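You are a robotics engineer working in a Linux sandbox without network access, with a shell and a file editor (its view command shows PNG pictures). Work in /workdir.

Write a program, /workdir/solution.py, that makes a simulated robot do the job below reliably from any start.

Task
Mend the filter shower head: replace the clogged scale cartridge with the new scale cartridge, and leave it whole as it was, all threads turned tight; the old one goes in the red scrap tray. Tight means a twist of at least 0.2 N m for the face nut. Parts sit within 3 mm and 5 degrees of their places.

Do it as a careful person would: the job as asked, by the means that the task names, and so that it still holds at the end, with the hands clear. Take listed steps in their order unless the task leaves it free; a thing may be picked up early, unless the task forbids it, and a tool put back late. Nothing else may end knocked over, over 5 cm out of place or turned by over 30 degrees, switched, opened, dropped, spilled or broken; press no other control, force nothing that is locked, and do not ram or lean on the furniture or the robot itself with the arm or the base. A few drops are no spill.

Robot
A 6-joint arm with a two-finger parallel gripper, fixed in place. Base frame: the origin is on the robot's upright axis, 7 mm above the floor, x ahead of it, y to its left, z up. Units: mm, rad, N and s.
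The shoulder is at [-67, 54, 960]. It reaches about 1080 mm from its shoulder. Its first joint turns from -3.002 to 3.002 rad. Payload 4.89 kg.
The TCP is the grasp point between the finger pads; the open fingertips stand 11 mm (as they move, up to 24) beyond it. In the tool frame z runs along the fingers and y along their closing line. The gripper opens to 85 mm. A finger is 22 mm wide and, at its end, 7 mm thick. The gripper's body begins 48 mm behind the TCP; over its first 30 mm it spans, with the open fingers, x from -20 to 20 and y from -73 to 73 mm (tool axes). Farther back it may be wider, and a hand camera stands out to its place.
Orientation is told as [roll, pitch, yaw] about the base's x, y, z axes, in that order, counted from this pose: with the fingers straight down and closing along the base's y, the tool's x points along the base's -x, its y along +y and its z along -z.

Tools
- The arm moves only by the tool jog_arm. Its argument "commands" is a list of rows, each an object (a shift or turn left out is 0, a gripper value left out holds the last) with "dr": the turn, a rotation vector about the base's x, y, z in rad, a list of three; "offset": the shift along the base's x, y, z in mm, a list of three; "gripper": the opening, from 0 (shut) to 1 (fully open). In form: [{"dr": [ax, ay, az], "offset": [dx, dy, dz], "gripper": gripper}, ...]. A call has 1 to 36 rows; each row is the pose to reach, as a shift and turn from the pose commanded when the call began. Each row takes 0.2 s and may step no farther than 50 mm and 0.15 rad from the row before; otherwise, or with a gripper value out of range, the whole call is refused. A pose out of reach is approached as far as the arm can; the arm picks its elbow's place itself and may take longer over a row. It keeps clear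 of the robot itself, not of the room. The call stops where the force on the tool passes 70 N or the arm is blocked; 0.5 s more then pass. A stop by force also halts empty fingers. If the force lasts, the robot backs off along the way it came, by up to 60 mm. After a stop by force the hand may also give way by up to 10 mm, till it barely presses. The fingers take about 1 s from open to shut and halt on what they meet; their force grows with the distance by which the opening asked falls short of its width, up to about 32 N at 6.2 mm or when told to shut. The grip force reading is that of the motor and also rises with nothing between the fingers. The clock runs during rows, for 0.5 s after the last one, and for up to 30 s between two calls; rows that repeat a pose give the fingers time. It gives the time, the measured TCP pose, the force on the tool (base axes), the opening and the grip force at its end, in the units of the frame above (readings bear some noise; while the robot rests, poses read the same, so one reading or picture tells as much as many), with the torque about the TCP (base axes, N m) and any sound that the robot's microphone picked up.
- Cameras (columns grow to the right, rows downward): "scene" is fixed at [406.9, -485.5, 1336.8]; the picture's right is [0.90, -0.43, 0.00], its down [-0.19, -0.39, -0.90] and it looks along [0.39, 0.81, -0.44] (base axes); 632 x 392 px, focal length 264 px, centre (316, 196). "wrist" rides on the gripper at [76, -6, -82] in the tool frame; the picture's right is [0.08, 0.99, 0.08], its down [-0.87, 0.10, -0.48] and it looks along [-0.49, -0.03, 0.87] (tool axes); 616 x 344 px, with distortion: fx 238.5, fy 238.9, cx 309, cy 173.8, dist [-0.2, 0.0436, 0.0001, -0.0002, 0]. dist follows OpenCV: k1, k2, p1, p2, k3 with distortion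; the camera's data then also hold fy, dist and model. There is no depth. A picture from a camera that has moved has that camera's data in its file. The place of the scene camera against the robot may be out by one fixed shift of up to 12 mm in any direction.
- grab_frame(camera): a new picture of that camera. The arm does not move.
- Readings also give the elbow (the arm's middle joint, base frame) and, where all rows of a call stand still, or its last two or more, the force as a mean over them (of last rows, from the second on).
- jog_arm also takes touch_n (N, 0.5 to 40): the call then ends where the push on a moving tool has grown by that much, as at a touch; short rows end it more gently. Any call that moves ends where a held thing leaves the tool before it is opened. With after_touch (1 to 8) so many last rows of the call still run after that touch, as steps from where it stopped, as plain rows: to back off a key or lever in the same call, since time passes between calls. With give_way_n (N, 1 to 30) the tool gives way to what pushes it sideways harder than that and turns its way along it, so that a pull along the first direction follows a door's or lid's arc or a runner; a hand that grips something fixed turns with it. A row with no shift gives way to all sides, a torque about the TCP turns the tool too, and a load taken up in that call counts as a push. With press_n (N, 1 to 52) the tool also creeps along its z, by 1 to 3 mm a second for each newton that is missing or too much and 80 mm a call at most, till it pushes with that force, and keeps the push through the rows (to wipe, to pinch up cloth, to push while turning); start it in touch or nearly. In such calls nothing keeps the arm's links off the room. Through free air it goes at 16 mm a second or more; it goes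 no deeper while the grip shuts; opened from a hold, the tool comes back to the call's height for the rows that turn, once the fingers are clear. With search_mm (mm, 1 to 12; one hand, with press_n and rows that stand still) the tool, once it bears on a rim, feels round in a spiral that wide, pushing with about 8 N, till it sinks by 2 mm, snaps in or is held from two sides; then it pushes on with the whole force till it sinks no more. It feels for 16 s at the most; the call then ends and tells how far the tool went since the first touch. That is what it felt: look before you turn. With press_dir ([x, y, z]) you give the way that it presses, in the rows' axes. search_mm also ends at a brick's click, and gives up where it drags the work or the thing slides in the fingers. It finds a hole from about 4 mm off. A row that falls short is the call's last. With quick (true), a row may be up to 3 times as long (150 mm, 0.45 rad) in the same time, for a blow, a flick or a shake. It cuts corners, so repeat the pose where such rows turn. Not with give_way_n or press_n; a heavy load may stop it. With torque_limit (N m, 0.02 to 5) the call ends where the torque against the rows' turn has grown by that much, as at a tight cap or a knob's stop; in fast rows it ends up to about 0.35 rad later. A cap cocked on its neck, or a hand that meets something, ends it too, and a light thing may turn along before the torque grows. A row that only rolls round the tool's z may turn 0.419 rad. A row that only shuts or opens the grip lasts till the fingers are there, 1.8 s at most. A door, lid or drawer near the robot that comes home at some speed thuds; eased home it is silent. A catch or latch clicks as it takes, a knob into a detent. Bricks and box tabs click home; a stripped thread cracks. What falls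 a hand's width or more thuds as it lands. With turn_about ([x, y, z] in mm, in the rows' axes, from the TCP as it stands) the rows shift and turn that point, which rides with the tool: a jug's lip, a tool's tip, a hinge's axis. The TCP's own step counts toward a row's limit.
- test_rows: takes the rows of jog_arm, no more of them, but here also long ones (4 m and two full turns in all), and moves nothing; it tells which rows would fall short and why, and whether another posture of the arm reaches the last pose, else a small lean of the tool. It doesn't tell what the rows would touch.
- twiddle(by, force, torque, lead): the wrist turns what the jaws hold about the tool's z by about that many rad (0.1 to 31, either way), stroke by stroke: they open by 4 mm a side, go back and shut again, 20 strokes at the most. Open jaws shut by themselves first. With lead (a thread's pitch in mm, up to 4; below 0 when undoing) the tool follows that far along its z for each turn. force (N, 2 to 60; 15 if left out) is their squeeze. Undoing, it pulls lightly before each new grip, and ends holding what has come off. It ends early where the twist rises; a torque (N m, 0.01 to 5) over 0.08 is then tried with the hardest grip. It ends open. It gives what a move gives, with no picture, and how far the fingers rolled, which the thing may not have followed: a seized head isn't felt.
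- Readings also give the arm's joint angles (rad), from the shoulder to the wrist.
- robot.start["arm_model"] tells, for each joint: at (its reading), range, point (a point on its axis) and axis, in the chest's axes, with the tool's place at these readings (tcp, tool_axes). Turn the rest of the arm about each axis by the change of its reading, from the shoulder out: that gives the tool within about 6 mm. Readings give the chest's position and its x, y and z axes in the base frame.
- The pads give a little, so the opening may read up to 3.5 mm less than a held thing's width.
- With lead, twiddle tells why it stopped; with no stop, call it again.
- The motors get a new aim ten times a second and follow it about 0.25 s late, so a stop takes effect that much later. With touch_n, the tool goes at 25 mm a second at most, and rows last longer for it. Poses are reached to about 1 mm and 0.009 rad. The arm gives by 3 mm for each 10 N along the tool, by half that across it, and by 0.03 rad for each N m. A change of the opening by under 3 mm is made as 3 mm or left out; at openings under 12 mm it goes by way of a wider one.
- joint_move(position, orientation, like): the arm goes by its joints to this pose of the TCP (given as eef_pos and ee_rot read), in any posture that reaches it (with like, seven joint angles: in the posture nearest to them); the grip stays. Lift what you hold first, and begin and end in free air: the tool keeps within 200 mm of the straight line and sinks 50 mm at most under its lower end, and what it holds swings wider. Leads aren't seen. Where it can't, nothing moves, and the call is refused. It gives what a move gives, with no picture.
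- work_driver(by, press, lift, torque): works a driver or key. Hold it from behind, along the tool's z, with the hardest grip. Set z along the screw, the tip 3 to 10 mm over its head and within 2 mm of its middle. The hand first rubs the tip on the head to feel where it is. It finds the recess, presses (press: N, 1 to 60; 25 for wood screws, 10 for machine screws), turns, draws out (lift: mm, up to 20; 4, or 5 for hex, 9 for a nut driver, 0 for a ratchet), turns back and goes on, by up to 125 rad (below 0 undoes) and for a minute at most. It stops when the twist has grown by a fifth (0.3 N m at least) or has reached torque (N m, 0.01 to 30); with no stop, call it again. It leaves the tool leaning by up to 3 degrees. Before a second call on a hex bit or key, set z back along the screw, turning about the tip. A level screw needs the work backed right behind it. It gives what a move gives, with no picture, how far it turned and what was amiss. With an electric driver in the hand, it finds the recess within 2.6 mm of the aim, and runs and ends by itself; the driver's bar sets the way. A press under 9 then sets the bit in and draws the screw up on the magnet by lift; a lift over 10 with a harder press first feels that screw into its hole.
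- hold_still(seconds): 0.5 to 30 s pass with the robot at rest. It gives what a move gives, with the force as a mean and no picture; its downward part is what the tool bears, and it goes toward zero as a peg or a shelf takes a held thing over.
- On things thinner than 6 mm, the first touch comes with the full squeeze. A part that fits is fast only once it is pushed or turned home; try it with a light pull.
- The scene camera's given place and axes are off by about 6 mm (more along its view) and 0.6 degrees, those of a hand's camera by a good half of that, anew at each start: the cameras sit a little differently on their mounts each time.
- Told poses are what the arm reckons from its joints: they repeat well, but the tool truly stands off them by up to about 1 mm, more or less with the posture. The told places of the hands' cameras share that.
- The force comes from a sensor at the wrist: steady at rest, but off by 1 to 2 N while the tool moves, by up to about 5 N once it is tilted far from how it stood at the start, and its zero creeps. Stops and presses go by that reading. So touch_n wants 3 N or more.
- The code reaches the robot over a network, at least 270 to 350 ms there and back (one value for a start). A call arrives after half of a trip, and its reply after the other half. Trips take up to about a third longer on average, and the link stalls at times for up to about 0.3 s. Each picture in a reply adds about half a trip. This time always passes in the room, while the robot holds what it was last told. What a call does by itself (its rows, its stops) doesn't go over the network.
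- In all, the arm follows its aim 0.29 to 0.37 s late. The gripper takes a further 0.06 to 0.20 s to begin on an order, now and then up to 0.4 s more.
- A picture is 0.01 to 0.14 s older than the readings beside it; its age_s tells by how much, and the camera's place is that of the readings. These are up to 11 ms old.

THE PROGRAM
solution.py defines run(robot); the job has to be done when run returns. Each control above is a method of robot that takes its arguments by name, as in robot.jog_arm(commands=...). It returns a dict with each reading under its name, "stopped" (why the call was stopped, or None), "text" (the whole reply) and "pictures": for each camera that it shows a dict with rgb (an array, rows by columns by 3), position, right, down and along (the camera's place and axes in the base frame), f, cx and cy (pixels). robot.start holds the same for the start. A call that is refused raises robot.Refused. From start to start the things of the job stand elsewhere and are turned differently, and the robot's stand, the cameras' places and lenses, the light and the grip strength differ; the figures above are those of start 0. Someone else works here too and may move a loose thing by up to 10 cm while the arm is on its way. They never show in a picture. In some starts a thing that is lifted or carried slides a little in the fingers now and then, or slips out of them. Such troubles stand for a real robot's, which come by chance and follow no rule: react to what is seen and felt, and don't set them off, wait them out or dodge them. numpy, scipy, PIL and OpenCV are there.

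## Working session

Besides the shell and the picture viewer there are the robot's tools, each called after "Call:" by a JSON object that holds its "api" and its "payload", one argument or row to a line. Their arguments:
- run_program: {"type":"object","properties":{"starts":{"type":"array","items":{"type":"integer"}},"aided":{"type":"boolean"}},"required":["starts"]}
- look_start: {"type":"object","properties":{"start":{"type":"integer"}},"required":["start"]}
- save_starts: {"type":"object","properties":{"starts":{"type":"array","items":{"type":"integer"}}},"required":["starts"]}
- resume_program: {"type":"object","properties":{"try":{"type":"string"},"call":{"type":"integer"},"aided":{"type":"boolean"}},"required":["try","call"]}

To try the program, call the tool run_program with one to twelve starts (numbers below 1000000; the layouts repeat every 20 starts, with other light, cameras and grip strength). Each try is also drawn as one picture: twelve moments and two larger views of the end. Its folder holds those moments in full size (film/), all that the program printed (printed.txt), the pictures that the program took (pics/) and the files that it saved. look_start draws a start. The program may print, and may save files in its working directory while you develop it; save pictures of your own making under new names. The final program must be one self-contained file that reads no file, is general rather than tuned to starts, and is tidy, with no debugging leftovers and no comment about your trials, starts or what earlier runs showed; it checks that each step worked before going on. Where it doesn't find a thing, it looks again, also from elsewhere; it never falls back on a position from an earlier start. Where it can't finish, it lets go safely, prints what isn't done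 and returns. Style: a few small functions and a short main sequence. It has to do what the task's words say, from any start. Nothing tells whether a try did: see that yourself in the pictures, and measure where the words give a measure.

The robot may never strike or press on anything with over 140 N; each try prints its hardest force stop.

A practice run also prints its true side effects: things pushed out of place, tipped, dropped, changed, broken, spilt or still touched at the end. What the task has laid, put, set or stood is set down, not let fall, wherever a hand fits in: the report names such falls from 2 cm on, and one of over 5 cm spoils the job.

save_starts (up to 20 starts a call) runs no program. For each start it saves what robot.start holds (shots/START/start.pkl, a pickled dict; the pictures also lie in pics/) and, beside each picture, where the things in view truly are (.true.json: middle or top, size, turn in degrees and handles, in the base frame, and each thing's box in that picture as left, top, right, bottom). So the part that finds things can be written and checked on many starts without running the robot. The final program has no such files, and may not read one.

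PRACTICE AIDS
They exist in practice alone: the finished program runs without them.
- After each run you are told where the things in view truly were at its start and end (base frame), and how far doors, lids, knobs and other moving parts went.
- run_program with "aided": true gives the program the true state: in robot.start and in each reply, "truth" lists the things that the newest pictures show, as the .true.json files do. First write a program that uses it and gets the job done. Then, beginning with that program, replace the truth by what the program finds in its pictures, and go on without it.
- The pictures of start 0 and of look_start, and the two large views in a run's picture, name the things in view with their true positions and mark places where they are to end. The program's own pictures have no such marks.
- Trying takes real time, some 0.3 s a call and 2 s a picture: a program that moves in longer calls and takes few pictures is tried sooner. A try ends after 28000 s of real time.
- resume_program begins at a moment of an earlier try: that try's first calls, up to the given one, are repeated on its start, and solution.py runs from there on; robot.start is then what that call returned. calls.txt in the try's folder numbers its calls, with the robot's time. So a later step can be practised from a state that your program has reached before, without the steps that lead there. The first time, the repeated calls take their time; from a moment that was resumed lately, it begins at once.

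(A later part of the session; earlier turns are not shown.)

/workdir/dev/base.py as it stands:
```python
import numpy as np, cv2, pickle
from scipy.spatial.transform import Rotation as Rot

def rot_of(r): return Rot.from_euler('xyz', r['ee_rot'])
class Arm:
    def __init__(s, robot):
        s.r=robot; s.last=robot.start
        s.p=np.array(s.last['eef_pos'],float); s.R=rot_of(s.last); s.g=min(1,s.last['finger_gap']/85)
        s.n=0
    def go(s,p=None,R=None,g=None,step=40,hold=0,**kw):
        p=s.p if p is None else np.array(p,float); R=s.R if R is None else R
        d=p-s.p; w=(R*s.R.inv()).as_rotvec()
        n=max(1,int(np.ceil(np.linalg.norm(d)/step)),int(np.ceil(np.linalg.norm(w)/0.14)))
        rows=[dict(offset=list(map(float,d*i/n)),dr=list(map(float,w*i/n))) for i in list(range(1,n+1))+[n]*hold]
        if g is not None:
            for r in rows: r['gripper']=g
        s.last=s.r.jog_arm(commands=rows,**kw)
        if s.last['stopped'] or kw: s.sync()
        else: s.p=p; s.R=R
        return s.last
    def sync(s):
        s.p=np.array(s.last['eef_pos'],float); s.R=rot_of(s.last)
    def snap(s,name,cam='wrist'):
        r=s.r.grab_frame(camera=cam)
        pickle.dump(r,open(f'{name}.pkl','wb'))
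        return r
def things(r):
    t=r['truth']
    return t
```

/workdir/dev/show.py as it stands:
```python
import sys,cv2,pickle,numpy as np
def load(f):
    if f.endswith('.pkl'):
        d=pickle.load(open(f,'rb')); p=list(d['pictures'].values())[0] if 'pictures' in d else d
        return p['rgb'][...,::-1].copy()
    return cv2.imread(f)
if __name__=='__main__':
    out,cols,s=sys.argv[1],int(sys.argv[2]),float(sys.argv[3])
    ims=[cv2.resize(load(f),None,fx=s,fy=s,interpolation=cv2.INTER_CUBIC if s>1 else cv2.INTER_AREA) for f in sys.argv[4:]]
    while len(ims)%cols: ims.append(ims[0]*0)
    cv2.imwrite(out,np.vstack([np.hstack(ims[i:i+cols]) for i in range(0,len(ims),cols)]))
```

View /workdir/dev/v1.png

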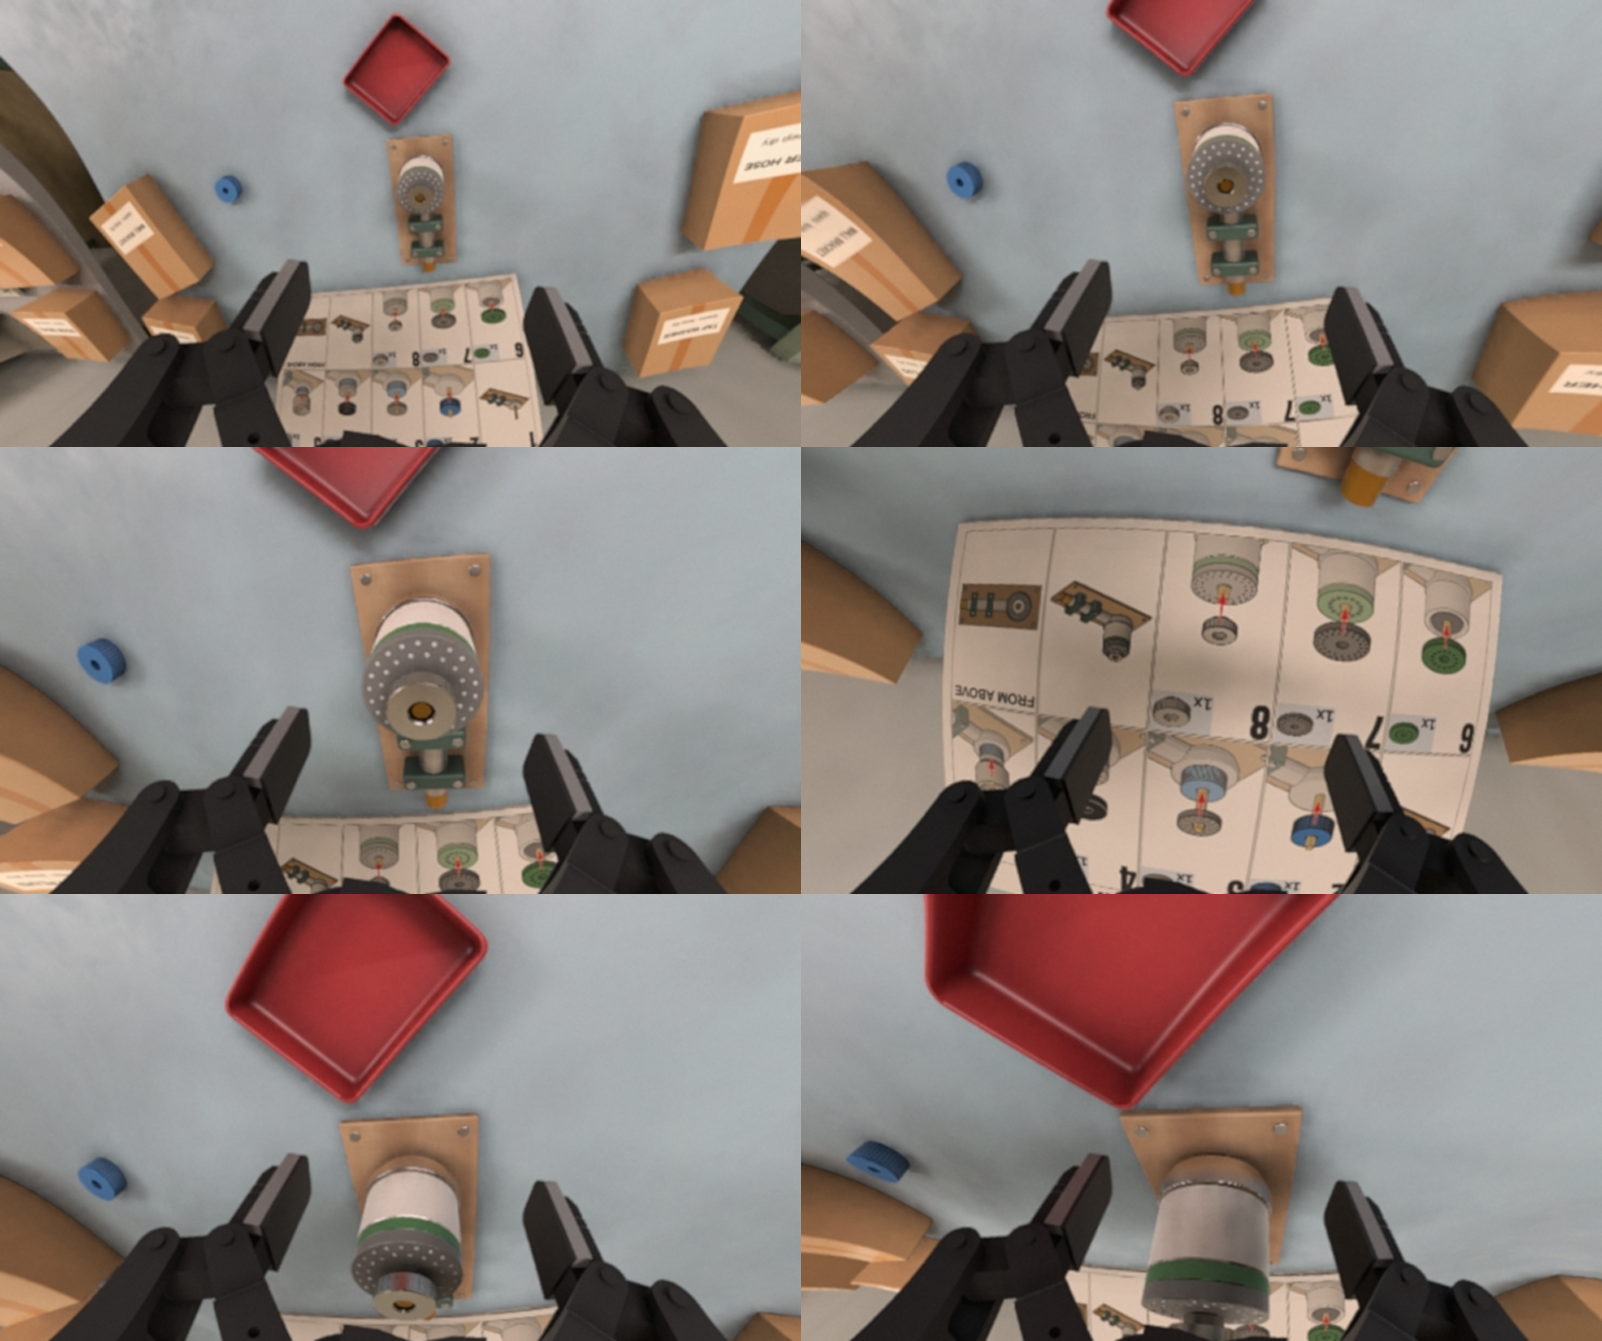

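View /workdir/dev/v2.png

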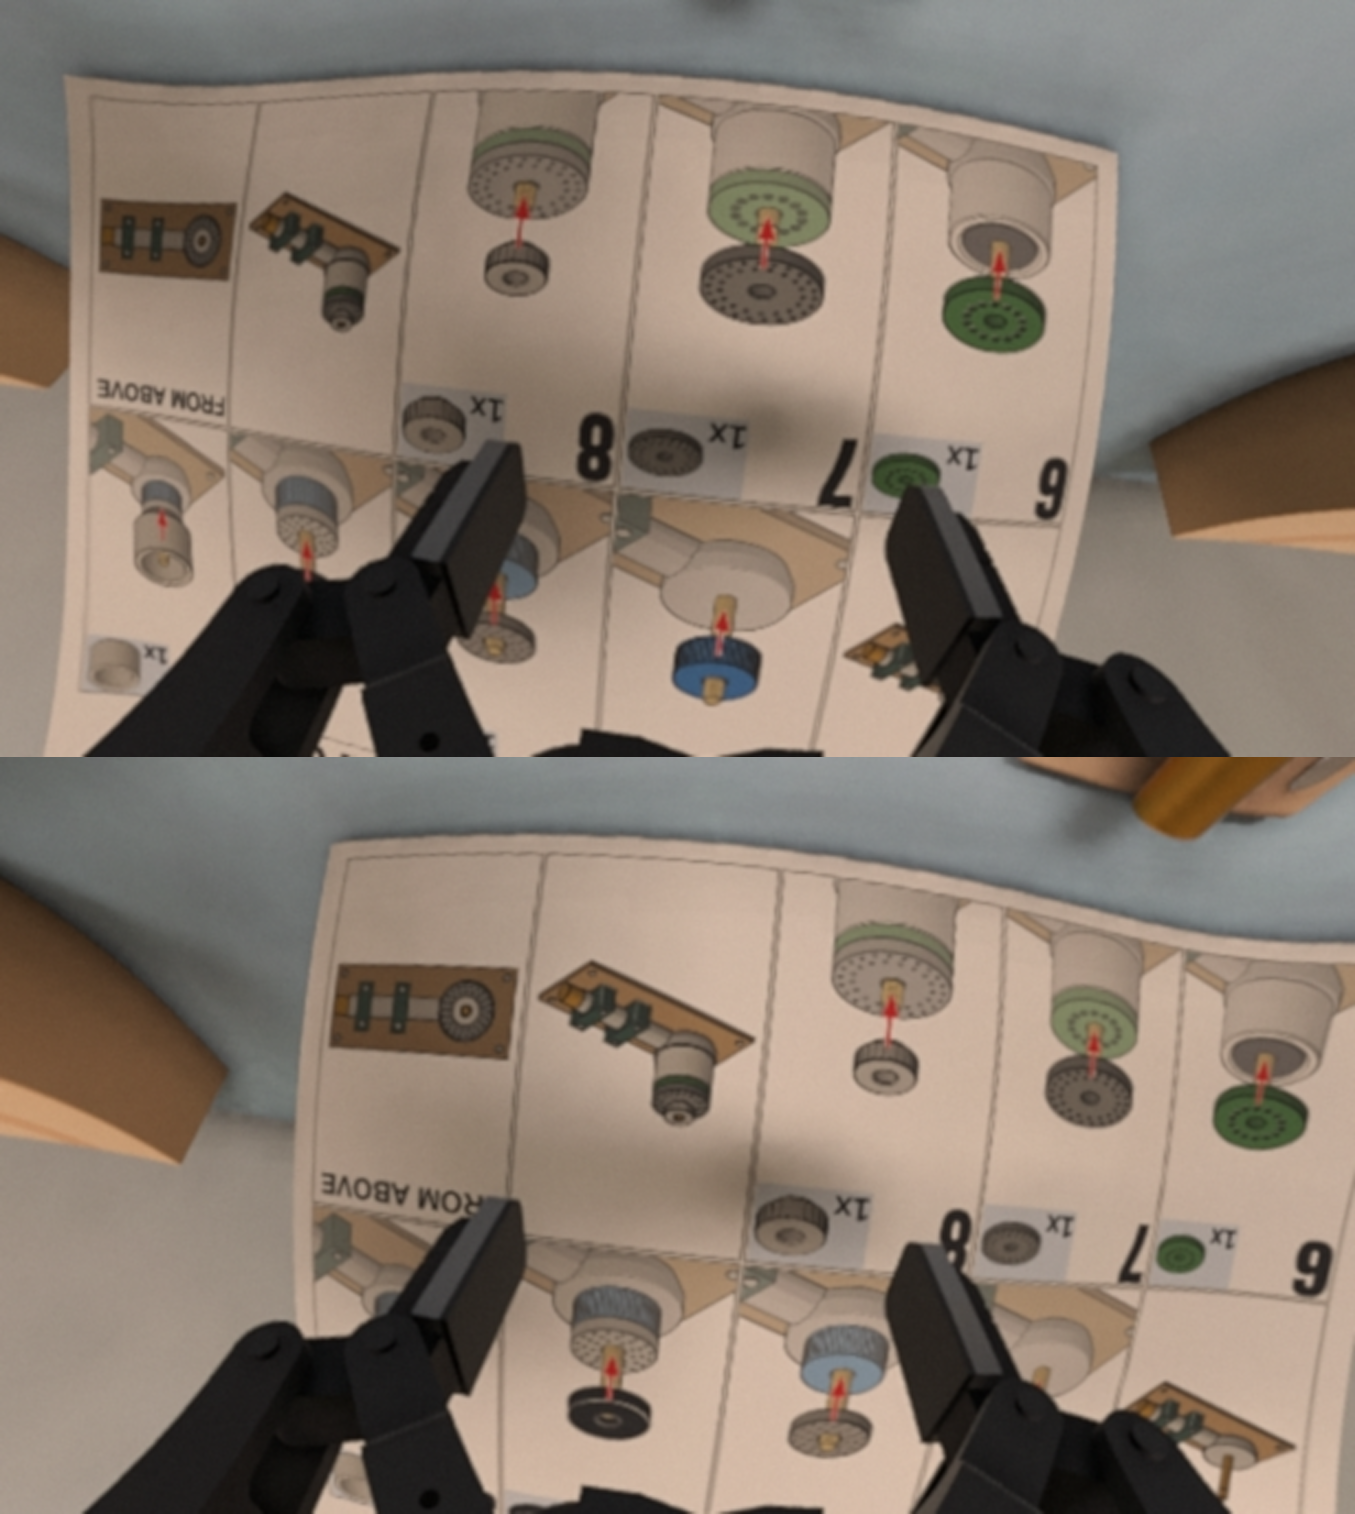

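```bash
cd /workdir; cat >> dev/base.py <<'EOF'
def brief(tag,r):
    skip=('joint angles','elbow','chest','joints allow')
    print(tag,'|',' '.join(l for l in r['text'].split('\n') if not l.startswith(skip)),'| stopped:',r['stopped'])
def tr(r,*names):
    for t in r.get('truth',[]):
        if not names or any(n in t['name'] for n in names): print('   T',t)
EOF
cat dev/base.py > solution.py; cat >> solution.py <<'EOF'
def run(robot):
    a=Arm(robot)
    X,Y=626,495
    r=a.go([X,Y,1000]); 
    r=a.go([X,Y,880],g=0.1); brief('above',r)
    brief('hold',robot.hold_still(seconds=1))
    brief('hold',robot.hold_still(seconds=2))
    r=a.go([X,Y,845],touch_n=4); brief('touch nut',r)
    brief('hold',robot.hold_still(seconds=1))
    r=a.go([X,Y,870],g=40/85,hold=4); brief('up',r)
    r=a.go([X,Y,825],touch_n=4,step=2); brief('touch plate',r)
    z=a.p[2]
    r=a.go([X,Y,z+4]); brief('at nut',r)
    tr(a.snap('a'),'nut')
    r=robot.twiddle(by=-6.28,force=20,lead=-1.5); brief('tw',r)
    tr(a.snap('b'),'nut')
    r=robot.twiddle(by=-31,force=20,lead=-1.5); brief('tw',r); print(r.keys())
    tr(a.snap('c'),'nut')
    r=robot.twiddle(by=-31,force=20,lead=-1.5); brief('tw',r)
    tr(a.snap('d'),'nut')
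EOF
```

```text
(no output)
```

Call:
{"api": "run_program", "payload": {
  "starts": [0],
  "aided": true
}}

```text
start 0: the program ran to its end; ended at 181 s after 16 calls; force stops 0; side effects: sh nut is still touched; picture: runs/004_start0/film.png
truly, at the start (base frame, mm): new scale cartridge middle [680.0, 188.0, 742.0], turned 62.0 degrees; filter barrel middle [626.0, 495.0, 781.0], turned 11.0 degrees; swirl disc middle [626.0, 495.0, 804.0], turned 11.0 degrees; spray plate middle [626.0, 495.0, 811.0], turned 11.0 degrees; face nut middle [626.0, 495.0, 825.0], turned 52.0 degrees; red scrap tray top [492.0, 450.0, 737.0], turned 145.0 degrees
truly, at the end (base frame, mm): new scale cartridge middle [680.0, 188.0, 742.0], turned 62.0 degrees; filter barrel middle [626.0, 495.0, 781.0], turned 11.0 degrees; swirl disc middle [626.0, 495.0, 804.0], turned 11.0 degrees; spray plate middle [626.0, 495.0, 812.0], turned 11.0 degrees; face nut middle [626.0, 495.0, 837.0], turned 50.0 degrees; red scrap tray top [492.0, 450.0, 737.0], turned 145.0 degrees; scrap tray middle [492.0, 450.0, 745.0], turned 145.0 degrees; leaflet middle [933.0, 496.0, 866.0], turned -75.0 degrees
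 494.8, 869.8] ee_rot: [0.0, 0.0, -0.002] wrist_force: [0.0, 0.2, -0.4] mean force: [-0.05, 0.28, -0.23] ft_torque: [-0.02, 0.0, 0.0] finger_gap: 40.0 grasp_force: 0.1 | stopped: None
touch plate | clock: 21.6 eef_pos: [625.4, 494.9, 837.9] ee_rot: [0.0, 0.0, -0.002] wrist_force: [0.6, 0.5, 0.8] ft_torque: [-0.07, 0.05, 0.0] finger_gap: 40.0 grasp_force: 0.0 stopped in row 19: the force on the tool changed by as much as was asked; the commanded pose now lies on the row's line, as far along as the tool got | stopped: stopped in row 19: the force on the tool changed by as much as was asked; the commanded pose now lies on the row's line, as far along as the tool got
at nut | clock: 22.9 eef_pos: [626.4, 494.6, 841.7] ee_rot: [0.0, 0.0, -0.002] wrist_force: [0.2, -0.1, 0.0] ft_torque: [0.02, 0.03, -0.01] finger_gap: 40.0 grasp_force: 0.0 | stopped: None
   T {'name': 'face nut', 'centre': [626.0, 495.0, 825.0], 'size': [30.0, 30.0, 15.0], 'yaw': 52.0, 'tilt': 0, 'foot_top_z': [817.0, 832.0]}
tw | clock: 50.5 eef_pos: [626.0, 495.2, 844.0] ee_rot: [-0.001, -0.002, 3.134] wrist_force: [0.5, -0.1, -0.5] mean force: [0.42, -0.13, -0.29] ft_torque: [0.03, 0.07, -0.01] finger_gap: 44.5 grasp_force: 0.1 fingers rolled: -6.283 strokes: 3 | stopped: None
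   T {'name': 'face nut', 'centre': [626.0, 495.0, 826.0], 'size': [30.0, 30.0, 15.0], 'yaw': 51.0, 'tilt': 0, 'foot_top_z': [819.0, 834.0]}
tw | clock: 115.8 eef_pos: [626.2, 495.1, 847.1] ee_rot: [0.005, 0.006, 3.126] wrist_force: [0.1, 0.4, -0.2] mean force: [-0.21, 0.33, -0.22] ft_torque: [-0.05, 0.01, 0.0] finger_gap: 44.5 grasp_force: 0.1 fingers rolled: -12.566 strokes: 5 | stopped: None
dict_keys(['stopped', 'text', 'clock', 'eef_pos', 'ee_rot', 'wrist_force', 'mean force', 'ft_torque', 'finger_gap', 'grasp_force', 'joint angles', 'elbow', 'chest position', 'chest axes', 'fingers rolled', 'strokes', 'truth', 'pictures'])
   T {'name': 'face nut', 'centre': [626.0, 495.0, 829.0], 'size': [30.0, 30.0, 15.0], 'yaw': 51.0, 'tilt': 0, 'foot_top_z': [822.0, 837.0]}
tw | clock: 179.8 eef_pos: [625.8, 495.0, 855.0] ee_rot: [0.007, 0.007, 3.117] wrist_force: [0.4, 0.3, -0.4] ft_torque: [-0.04, 0.06, 0.0] finger_gap: 29.6 grasp_force: 32.2 fingers rolled: -12.566 strokes: 5 stopped: it has come off its thread and is still held | stopped: it has come off its thread and is still held
   T {'name': 'face nut', 'centre': [626.0, 495.0, 837.0], 'size': [30.0, 30.0, 15.0], 'yaw': 50.0, 'tilt': 1, 'foot_top_z': [829.0, 844.0]}
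```

```bash
cd /workdir; cat runs/004_start0/printed.txt
```

```text
above | clock: 6.0 eef_pos: [626.3, 495.0, 880.4] ee_rot: [0.0, 0.0, -0.002] wrist_force: [0.0, 0.0, -0.1] ft_torque: [0.01, -0.01, 0.0] finger_gap: 9.1 grasp_force: 0.1 | stopped: None
hold | clock: 7.9 eef_pos: [626.3, 495.0, 880.4] ee_rot: [0.0, 0.0, -0.002] wrist_force: [0.2, -0.2, 0.0] mean force: [-0.03, -0.11, 0.06] ft_torque: [0.04, 0.02, 0.0] finger_gap: 9.1 grasp_force: 0.2 | stopped: None
hold | clock: 10.7 eef_pos: [626.3, 495.0, 880.4] ee_rot: [0.0, 0.0, -0.002] wrist_force: [0.1, -0.1, 0.1] mean force: [-0.02, -0.11, 0.08] ft_torque: [0.02, 0.0, 0.0] finger_gap: 9.1 grasp_force: 0.1 | stopped: None
touch nut | clock: 13.1 eef_pos: [626.5, 495.2, 856.4] ee_rot: [0.0, 0.0, -0.002] wrist_force: [0.3, 0.4, 0.9] ft_torque: [-0.02, 0.03, -0.01] finger_gap: 9.1 grasp_force: 0.1 stopped in row 1: the force on the tool changed by as much as was asked; the commanded pose now lies on the row's line, as far along as the tool got | stopped: stopped in row 1: the force on the tool changed by as much as was asked; the commanded pose now lies on the row's line, as far along as the tool got
hold | clock: 14.9 eef_pos: [626.4, 495.2, 856.4] ee_rot: [0.0, 0.0, -0.002] wrist_force: [0.0, 0.3, 0.2] mean force: [-0.01, 0.28, 0.21] ft_torque: [-0.03, 0.02, 0.0] finger_gap: 9.1 grasp_force: 0.1 | stopped: None
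up | clock: 16.9 eef_pos: [625.5, 494.8, 869.8] ee_rot: [0.0, 0.0, -0.002] wrist_force: [0.0, 0.2, -0.4] mean force: [-0.05, 0.28, -0.23] ft_torque: [-0.02, 0.0, 0.0] finger_gap: 40.0 grasp_force: 0.1 | stopped: None
touch plate | clock: 21.6 eef_pos: [625.4, 494.9, 837.9] ee_rot: [0.0, 0.0, -0.002] wrist_force: [0.6, 0.5, 0.8] ft_torque: [-0.07, 0.05, 0.0] finger_gap: 40.0 grasp_force: 0.0 stopped in row 19: the force on the tool changed by as much as was asked; the commanded pose now lies on the row's line, as far along as the tool got | stopped: stopped in row 19: the force on the tool changed by as much as was asked; the commanded pose now lies on the row's line, as far along as the tool got
at nut | clock: 22.9 eef_pos: [626.4, 494.6, 841.7] ee_rot: [0.0, 0.0, -0.002] wrist_force: [0.2, -0.1, 0.0] ft_torque: [0.02, 0.03, -0.01] finger_gap: 40.0 grasp_force: 0.0 | stopped: None
   T {'name': 'face nut', 'centre': [626.0, 495.0, 825.0], 'size': [30.0, 30.0, 15.0], 'yaw': 52.0, 'tilt': 0, 'foot_top_z': [817.0, 832.0]}
tw | clock: 50.5 eef_pos: [626.0, 495.2, 844.0] ee_rot: [-0.001, -0.002, 3.134] wrist_force: [0.5, -0.1, -0.5] mean force: [0.42, -0.13, -0.29] ft_torque: [0.03, 0.07, -0.01] finger_gap: 44.5 grasp_force: 0.1 fingers rolled: -6.283 strokes: 3 | stopped: None
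   T {'name': 'face nut', 'centre': [626.0, 495.0, 826.0], 'size': [30.0, 30.0, 15.0], 'yaw': 51.0, 'tilt': 0, 'foot_top_z': [819.0, 834.0]}
tw | clock: 115.8 eef_pos: [626.2, 495.1, 847.1] ee_rot: [0.005, 0.006, 3.126] wrist_force: [0.1, 0.4, -0.2] mean force: [-0.21, 0.33, -0.22] ft_torque: [-0.05, 0.01, 0.0] finger_gap: 44.5 grasp_force: 0.1 fingers rolled: -12.566 strokes: 5 | stopped: None
dict_keys(['stopped', 'text', 'clock', 'eef_pos', 'ee_rot', 'wrist_force', 'mean force', 'ft_torque', 'finger_gap', 'grasp_force', 'joint angles', 'elbow', 'chest position', 'chest axes', 'fingers rolled', 'strokes', 'truth', 'pictures'])
   T {'name': 'face nut', 'centre': [626.0, 495.0, 829.0], 'size': [30.0, 30.0, 15.0], 'yaw': 51.0, 'tilt': 0, 'foot_top_z': [822.0, 837.0]}
tw | clock: 179.8 eef_pos: [625.8, 495.0, 855.0] ee_rot: [0.007, 0.007, 3.117] wrist_force: [0.4, 0.3, -0.4] ft_torque: [-0.04, 0.06, 0.0] finger_gap: 29.6 grasp_force: 32.2 fingers rolled: -12.566 strokes: 5 stopped: it has come off its thread and is still held | stopped: it has come off its thread and is still held
   T {'name': 'face nut', 'centre': [626.0, 495.0, 837.0], 'size': [30.0, 30.0, 15.0], 'yaw': 50.0, 'tilt': 1, 'foot_top_z': [829.0, 844.0]}
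```

```bash
cd /workdir; cat runs/004_start0/calls.txt | tail -3; sed -i 's/^    print(tag.*/    print(tag,"|",r["clock"],r["eef_pos"],r["ee_rot"],"F",r.get("mean force",r["wrist_force"]),r["ft_torque"],"gap",r["finger_gap"],r["grasp_force"],(r["stopped"] or "")[:60])/' dev/base.py; sed -i "s/print('   T',t)/print('   T',*t.values())/" dev/base.py; cat dev/base.py > solution.py; cat >> solution.py <<'EOF'
def run(robot):
    a=Arm(robot)
    X,Y=626,495
    I=Rot.identity()
    r=a.go([X,Y,880]); brief('up',r); tr(a.snap('a'),'nut')
    r=a.go([X,Y,880],Rot.from_euler('z',1.5));r=a.go([X,Y,880],I); brief('turned',r); a.snap('b')
    spots=[(560,370),(640,370),(720,370),(560,290),(640,290),(720,290),(560,210)]
    r=a.go([*spots[0],880]); r=a.go([*spots[0],775]); r=a.go([*spots[0],745],touch_n=4,step=3); brief('down',r)
    r=a.go(g=0.6,hold=3); r=a.go([*spots[0],880]); tr(a.snap('c'),'nut')
    for i,(n,top,w) in enumerate([('spray',815.5,58),('swirl',807.5,58),('barrel',799.5,58),('x',None,42),('y',None,42),('z',None,42)]):
        r=a.go([X,Y,870],g=(w-12)/85); tr(a.snap(f'p{i}'))
        r=a.go([X,Y,780],touch_n=4,step=3); brief('touch '+n,r)
        z=a.p[2]
        r=a.go([X,Y,z+3]); r=a.go(g=(w+10)/85,hold=3)
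        r=a.go([X,Y,z-6.5]); r=a.go(g=0,hold=4); brief('grip',r); a.snap(f'g{i}')
        r=a.go([X,Y,880],step=8); brief('lift',r); a.snap(f'h{i}')
        s=spots[i+1]
        r=a.go([*s,880]); r=a.go([*s,800]); r=a.go([*s,745],touch_n=4,step=3); brief('down',r)
        r=a.go(g=(w+14)/85,hold=3); r=a.go([*s,880]); a.snap(f't{i}')
    r=a.go([X,Y,880],g=0); tr(a.snap('rod'))
    r=a.go([X,Y,830],touch_n=4,step=3); brief('touch rod',r)
    r=a.go([X,Y,880]); r=a.go(g=0.5,hold=4)
    r=a.go([X,Y,775],touch_n=4,step=3); brief('touch seat',r)
    r=a.go([X,Y,900]); r=a.go([X,350,1000],g=1);  tr(a.snap('all'))
    r=a.go([500,280,800])
    for w in [85,75,66,58,50,42,36,30,20,0]:
        a.go([500,280,770]); a.go(g=w/85,hold=4); r=a.go([500,280,730],touch_n=4,step=2); brief('table',r)
EOF
```

```text
14 116.1 s grab_frame
15 179.8 s twiddle
16 180.2 s grab_frame
```

Call:
{"api": "resume_program", "payload": {
  "try": "004_start0",
  "call": 15,
  "aided": true
}}

```text
start 0: the program ran to its end; ended at 473 s after 147 calls; force stops 0; side effects: none; picture: runs/005_start0/film.png
truly, at the start (base frame, mm): new scale cartridge middle [680.0, 188.0, 742.0], turned 62.0 degrees; filter barrel middle [626.0, 495.0, 781.0], turned 11.0 degrees; swirl disc middle [626.0, 495.0, 804.0], turned 11.0 degrees; spray plate middle [626.0, 495.0, 811.0], turned 11.0 degrees; face nut middle [626.0, 495.0, 825.0], turned 52.0 degrees; red scrap tray top [492.0, 450.0, 737.0], turned 145.0 degrees
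truly, at the end (base frame, mm): new scale cartridge middle [680.0, 188.0, 742.0], turned 62.0 degrees; steel sieve middle [721.0, 290.0, 737.0], turned 11.0 degrees; carbon block middle [641.0, 290.0, 738.0], turned 11.0 degrees; filter barrel middle [566.0, 289.0, 751.0], turned 2.0 degrees; swirl disc middle [720.0, 370.0, 737.0], turned 11.0 degrees; spray plate middle [641.0, 370.0, 737.0], turned 11.0 degrees; face nut middle [560.0, 370.0, 740.0], turned -129.0 degrees; clogged scale cartridge middle [560.0, 210.0, 742.0], turned 11.0 degrees; red scrap tray top [492.0, 450.0, 737.0], turned 145.0 degrees; scrap tray middle [492.0, 450.0, 745.0], turned 145.0 degrees; wall bracket pack middle [793.0, 0.0, 763.0], turned -59.0 degrees
0, 18.0] 62.0 0 [733.0, 751.0]
   T steel sieve [721.0, 290.0, 737.0] [42.0, 42.0, 8.0] 11.0 0 [733.0, 741.0]
   T carbon block [641.0, 290.0, 738.0] [42.0, 42.0, 10.0] 11.0 0 [733.0, 743.0]
   T filter barrel [566.0, 289.0, 751.0] [58.0, 58.0, 36.0] 2.0 0 [733.0, 769.0]
   T swirl disc [720.0, 370.0, 737.0] [58.0, 58.0, 8.0] 11.0 0 [733.0, 741.0]
   T spray plate [641.0, 370.0, 737.0] [58.0, 58.0, 8.0] 11.0 0 [733.0, 741.0]
   T face nut [560.0, 370.0, 740.0] [30.0, 30.0, 15.0] -129.0 0 [733.0, 748.0]
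   T clogged scale cartridge [560.0, 210.0, 742.0] [42.0, 42.0, 18.0] 11.0 0 [733.0, 751.0]
   T red scrap tray [492.0, 450.0, 737.0] [98.0, 78.0] 145.0
   T scrap tray [492.0, 450.0, 745.0] [110.0, 90.0, 25.0] 145.0 0 [733.0, 758.0]
   T leaflet [933.0, 496.0, 866.0] [420.0, 193.0, 265.0] -75.0 0 [733.0, 998.0]
table | 414.1 [500.2, 280.1, 743.8] [0.0, 0.0, -0.002] F [0.3, 0.5, 1.2] [-0.04, 0.05, 0.0] gap 85.1 0.0 stopped in row 16: the force on the tool changed by as much 
table | 421.1 [499.9, 279.9, 747.7] [0.0, 0.0, -0.002] F [-0.2, 0.3, 0.7] [-0.01, 0.02, 0.02] gap 75.2 0.1 stopped in row 14: the force on the tool changed by as much 
table | 428.1 [499.7, 279.7, 750.3] [0.0, 0.0, -0.002] F [0.1, 0.8, 0.8] [-0.1, 0.03, 0.02] gap 65.9 0.1 stopped in row 12: the force on the tool changed by as much 
table | 435.0 [500.1, 280.4, 752.3] [0.0, 0.0, -0.002] F [0.0, 0.4, 1.2] [-0.05, 0.02, 0.01] gap 57.9 0.0 stopped in row 11: the force on the tool changed by as much 
table | 441.4 [500.3, 279.8, 753.8] [0.0, 0.0, -0.002] F [0.0, 0.5, 0.7] [-0.05, -0.02, 0.0] gap 50.4 0.0 stopped in row 10: the force on the tool changed by as much 
table | 447.6 [500.3, 279.8, 755.3] [0.0, 0.0, -0.002] F [0.1, 0.3, 0.4] [-0.02, 0.0, 0.0] gap 42.4 0.6 stopped in row 10: the force on the tool changed by as much 
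table | 454.1 [499.3, 280.2, 755.9] [0.0, -0.002, -0.002] F [0.5, 0.5, 0.7] [-0.03, 0.05, 0.01] gap 36.5 0.5 stopped in row 9: the force on the tool changed by as much a
table | 460.2 [500.2, 280.0, 756.5] [0.0, -0.002, -0.002] F [0.3, 0.4, 0.4] [-0.02, 0.0, 0.0] gap 30.4 0.0 stopped in row 9: the force on the tool changed by as much a
table | 466.6 [500.2, 280.2, 757.1] [0.0, -0.002, -0.002] F [0.0, 0.3, 1.0] [-0.03, 0.0, -0.01] gap 20.3 0.1 stopped in row 9: the force on the tool changed by as much a
table | 472.9 [500.0, 280.0, 756.8] [0.0, -0.002, -0.002] F [-0.3, 0.6, 0.9] [-0.07, -0.02, 0.0] gap 0.0 23.5 stopped in row 9: the force on the tool changed by as much a
```

```bash
cd /workdir; ls runs; grep -v -e 'tray' -e 'new scale' -e leaflet runs/005*/printed.txt | head -75
```

```text
002_start0
003_start0
004_start0
005_start0
up | 181.1 [625.8, 495.0, 880.0] [0.007, 0.007, 3.117] F [-0.2, 0.4, -0.4] [-0.05, -0.02, 0.0] gap 29.6 31.8 
   T face nut [626.0, 495.0, 862.0] [30.0, 30.0, 15.0] 50.0 1 [854.0, 870.0]
turned | 188.3 [625.7, 495.2, 880.1] [-0.003, -0.002, 0.005] F [0.1, 0.3, -0.5] [-0.04, 0.02, -0.01] gap 29.6 32.1 
down | 194.8 [560.3, 370.0, 758.8] [-0.004, -0.002, -0.004] F [0.6, 0.5, 0.5] [-0.07, 0.07, 0.01] gap 29.6 31.9 stopped in row 8: the force on the tool changed by as much a
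   T face nut [560.0, 370.0, 740.0] [30.0, 30.0, 15.0] -129.0 0 [733.0, 748.0]
   T filter barrel [626.0, 495.0, 781.0] [58.0, 58.0, 36.0] 11.0 0 [763.0, 800.0]
   T swirl disc [626.0, 495.0, 804.0] [58.0, 58.0, 8.0] 11.0 0 [800.0, 808.0]
   T spray plate [626.0, 495.0, 812.0] [58.0, 58.0, 8.0] 11.0 0 [808.0, 816.0]
   T face nut [560.0, 370.0, 740.0] [30.0, 30.0, 15.0] -129.0 0 [733.0, 748.0]
touch spray | 205.5 [625.9, 495.4, 837.0] [-0.004, 0.0, -0.004] F [-0.1, 0.2, 0.7] [-0.04, 0.01, 0.0] gap 46.4 0.0 stopped in row 13: the force on the tool changed by as much 
grip | 213.1 [625.5, 494.5, 831.0] [-0.005, -0.002, -0.004] F [0.15, 0.61, 0.44] [-0.09, 0.01, 0.0] gap 56.8 31.2 
lift | 216.1 [625.5, 494.7, 879.5] [-0.005, 0.0, -0.004] F [0.2, 0.3, -0.3] [-0.04, 0.03, 0.0] gap 56.8 30.7 
down | 224.3 [640.5, 370.0, 756.3] [-0.004, -0.002, -0.004] F [0.3, 0.5, 0.9] [-0.08, 0.01, 0.02] gap 56.8 31.3 stopped in row 18: the force on the tool changed by as much 
   T filter barrel [626.0, 495.0, 781.0] [58.0, 58.0, 36.0] 11.0 0 [763.0, 800.0]
   T swirl disc [626.0, 495.0, 804.0] [58.0, 58.0, 8.0] 11.0 0 [800.0, 808.0]
   T spray plate [641.0, 370.0, 737.0] [58.0, 58.0, 8.0] 11.0 0 [733.0, 741.0]
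   T face nut [560.0, 370.0, 740.0] [30.0, 30.0, 15.0] -129.0 0 [733.0, 748.0]
touch swirl | 235.3 [625.2, 494.7, 829.2] [-0.003, -0.002, -0.004] F [0.3, 0.2, 1.3] [-0.06, 0.04, 0.01] gap 46.1 0.0 stopped in row 16: the force on the tool changed by as much 
grip | 242.5 [626.0, 495.4, 823.1] [-0.005, -0.002, -0.004] F [-0.06, 0.66, 0.31] [-0.1, 0.03, 0.02] gap 56.8 31.4 
lift | 245.7 [625.9, 495.3, 879.7] [-0.005, -0.002, -0.004] F [-0.5, 0.5, -0.4] [-0.08, -0.06, -0.01] gap 56.8 32.0 
down | 253.9 [719.9, 369.8, 756.6] [-0.005, -0.002, -0.004] F [0.4, 0.7, 0.6] [-0.06, 0.04, 0.02] gap 56.8 30.7 stopped in row 18: the force on the tool changed by as much 
   T carbon block [626.0, 495.0, 794.0] [42.0, 42.0, 10.0] 11.0 0 [789.0, 799.0]
   T filter barrel [626.0, 495.0, 781.0] [58.0, 58.0, 36.0] 11.0 0 [763.0, 800.0]
   T swirl disc [720.0, 370.0, 737.0] [58.0, 58.0, 8.0] 11.0 0 [733.0, 741.0]
   T spray plate [641.0, 370.0, 737.0] [58.0, 58.0, 8.0] 11.0 0 [733.0, 741.0]
   T face nut [560.0, 370.0, 740.0] [30.0, 30.0, 15.0] -129.0 0 [733.0, 748.0]
touch barrel | 265.6 [626.2, 495.5, 821.3] [-0.003, -0.002, -0.004] F [0.1, 0.5, 1.3] [-0.06, 0.02, 0.01] gap 46.1 0.1 stopped in row 19: the force on the tool changed by as much 
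grip | 272.9 [625.7, 494.7, 814.8] [-0.005, -0.002, -0.004] F [0.44, 0.45, 0.7] [-0.09, 0.05, 0.02] gap 56.8 30.5 
lift | 276.3 [625.6, 494.5, 879.7] [-0.005, -0.002, -0.004] F [0.0, 0.2, -0.6] [-0.03, 0.0, 0.0] gap 56.8 31.8 
down | 282.7 [560.3, 289.8, 787.2] [-0.005, -0.002, -0.004] F [-0.1, 0.7, -0.1] [-0.09, -0.01, -0.01] gap 56.8 30.9 stopped in row 7: the force on the tool changed by as much a
   T steel sieve [626.0, 495.0, 785.0] [42.0, 42.0, 8.0] 11.0 0 [781.0, 789.0]
   T carbon block [626.0, 495.0, 794.0] [42.0, 42.0, 10.0] 11.0 0 [789.0, 799.0]
   T filter barrel [566.0, 289.0, 751.0] [58.0, 58.0, 36.0] 2.0 0 [733.0, 769.0]
   T swirl disc [720.0, 370.0, 737.0] [58.0, 58.0, 8.0] 11.0 0 [733.0, 741.0]
   T spray plate [641.0, 370.0, 737.0] [58.0, 58.0, 8.0] 11.0 0 [733.0, 741.0]
   T face nut [560.0, 370.0, 740.0] [30.0, 30.0, 15.0] -129.0 0 [733.0, 748.0]
   T clogged scale cartridge [626.0, 495.0, 772.0] [42.0, 42.0, 18.0] 11.0 0 [763.0, 781.0]
touch x | 294.6 [625.0, 495.0, 822.4] [0.002, -0.003, -0.004] F [0.0, 0.4, 1.3] [-0.05, -0.03, 0.02] gap 30.4 0.1 stopped in row 19: the force on the tool changed by as much 
grip | 301.9 [626.0, 494.5, 815.8] [-0.002, -0.002, -0.004] F [0.23, 0.76, 0.5] [-0.12, 0.04, 0.0] gap 41.3 31.6 
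lift | 305.3 [626.5, 495.0, 879.9] [-0.002, -0.002, -0.004] F [0.2, 0.3, -0.4] [-0.04, 0.04, 0.0] gap 41.3 31.1 
down | 313.6 [640.9, 290.2, 759.5] [-0.002, -0.002, -0.004] F [0.2, 0.6, 0.8] [-0.07, 0.01, 0.01] gap 41.3 30.7 stopped in row 16: the force on the tool changed by as much 
   T steel sieve [626.0, 495.0, 785.0] [42.0, 42.0, 8.0] 11.0 0 [781.0, 789.0]
   T carbon block [641.0, 290.0, 738.0] [42.0, 42.0, 10.0] 11.0 0 [733.0, 743.0]
   T filter barrel [566.0, 289.0, 751.0] [58.0, 58.0, 36.0] 2.0 0 [733.0, 769.0]
   T swirl disc [720.0, 370.0, 737.0] [58.0, 58.0, 8.0] 11.0 0 [733.0, 741.0]
   T spray plate [641.0, 370.0, 737.0] [58.0, 58.0, 8.0] 11.0 0 [733.0, 741.0]
   T face nut [560.0, 370.0, 740.0] [30.0, 30.0, 15.0] -129.0 0 [733.0, 748.0]
   T clogged scale cartridge [626.0, 495.0, 772.0] [42.0, 42.0, 18.0] 11.0 0 [763.0, 781.0]
touch y | 326.2 [625.8, 494.8, 812.5] [-0.002, -0.002, -0.003] F [0.2, 0.4, 1.0] [-0.05, 0.05, 0.01] gap 30.1 0.0 stopped in row 22: the force on the tool changed by as much 
grip | 333.3 [625.9, 495.1, 806.1] [-0.002, -0.002, -0.003] F [0.0, 0.8, 0.49] [-0.1, 0.02, 0.01] gap 41.3 31.0 
lift | 336.9 [625.4, 494.8, 879.7] [-0.002, -0.002, -0.003] F [0.2, 0.6, -0.4] [-0.07, 0.05, 0.0] gap 41.3 31.2 
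down | 345.4 [720.3, 290.2, 758.0] [-0.002, -0.003, -0.003] F [0.1, 0.6, 0.9] [-0.07, 0.0, 0.01] gap 41.3 31.4 stopped in row 17: the force on the tool changed by as much 
   T steel sieve [721.0, 290.0, 737.0] [42.0, 42.0, 8.0] 11.0 0 [733.0, 741.0]
   T carbon block [641.0, 290.0, 738.0] [42.0, 42.0, 10.0] 11.0 0 [733.0, 743.0]
   T filter barrel [566.0, 289.0, 751.0] [58.0, 58.0, 36.0] 2.0 0 [733.0, 769.0]
   T swirl disc [720.0, 370.0, 737.0] [58.0, 58.0, 8.0] 11.0 0 [733.0, 741.0]
   T spray plate [641.0, 370.0, 737.0] [58.0, 58.0, 8.0] 11.0 0 [733.0, 741.0]
   T face nut [560.0, 370.0, 740.0] [30.0, 30.0, 15.0] -129.0 0 [733.0, 748.0]
   T clogged scale cartridge [626.0, 495.0, 772.0] [42.0, 42.0, 18.0] 11.0 0 [763.0, 781.0]
touch z | 358.4 [625.3, 495.0, 804.4] [-0.002, -0.002, -0.004] F [0.4, 0.6, 0.9] [-0.05, 0.04, -0.01] gap 30.4 0.6 stopped in row 24: the force on the tool changed by as much 
grip | 365.5 [626.4, 494.6, 797.9] [-0.002, -0.002, -0.004] F [0.18, 0.31, 0.38] [-0.03, 0.06, 0.02] gap 41.3 30.6 
lift | 369.3 [626.1, 494.6, 879.9] [-0.002, -0.002, -0.004] F [0.2, 0.5, -0.8] [-0.06, 0.03, 0.0] gap 41.3 31.5 
down | 377.6 [560.7, 209.5, 767.9] [-0.002, -0.002, -0.004] F [0.0, 0.3, 0.6] [-0.02, -0.01, 0.01] gap 41.3 31.3 stopped in row 14: the force on the tool changed by as much 
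   T steel sieve [721.0, 290.0, 737.0] [42.0, 42.0, 8.0] 11.0 0 [733.0, 741.0]
   T carbon block [641.0, 290.0, 738.0] [42.0, 42.0, 10.0] 11.0 0 [733.0, 743.0]
   T filter barrel [566.0, 289.0, 751.0] [58.0, 58.0, 36.0] 2.0 0 [733.0, 769.0]
   T swirl disc [720.0, 370.0, 737.0] [58.0, 58.0, 8.0] 11.0 0 [733.0, 741.0]
   T spray plate [641.0, 370.0, 737.0] [58.0, 58.0, 8.0] 11.0 0 [733.0, 741.0]
   T face nut [560.0, 370.0, 740.0] [30.0, 30.0, 15.0] -129.0 0 [733.0, 748.0]
   T clogged scale cartridge [560.0, 210.0, 742.0] [42.0, 42.0, 18.0] 11.0 0 [733.0, 751.0]
touch rod | 388.3 [625.8, 495.3, 853.7] [-0.005, 0.0, -0.004] F [-0.2, 0.4, 1.0] [-0.02, -0.03, -0.01] gap 0.0 23.8 stopped in row 11: the force on the tool changed by as much 
touch seat | 399.8 [625.7, 495.0, 785.0] [-0.003, 0.0, -0.004] F [0.3, 0.3, 0.5] [-0.03, 0.05, 0.02] gap 42.9 0.0 stopped in row 34: the force on the tool changed by as much 
   T steel sieve [721.0, 290.0, 737.0] [42.0, 42.0, 8.0] 11.0 0 [733.0, 741.0]
   T carbon block [641.0, 290.0, 738.0] [42.0, 42.0, 10.0] 11.0 0 [733.0, 743.0]
   T filter barrel [566.0, 289.0, 751.0] [58.0, 58.0, 36.0] 2.0 0 [733.0, 769.0]
```

```bash
cd /workdir; R=runs/005_start0; python3 - <<'EOF'
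import sys; sys.path.insert(0,'dev')
from show import *
R='runs/005_start0/'
rows=[]
for k in 'pgh':
    rows.append(np.hstack([cv2.resize(load(R+f'{k}{i}.pkl')[70:300,210:420],None,fx=1.3,fy=1.3,interpolation=cv2.INTER_CUBIC) for i in range(6)]))
cv2.imwrite('dev/v1.png',np.vstack(rows))
EOF
python3 dev/show.py dev/v2.png 2 1.3 $R/{b,rod,t5,all}.pkl
```

```text
(no output)
```

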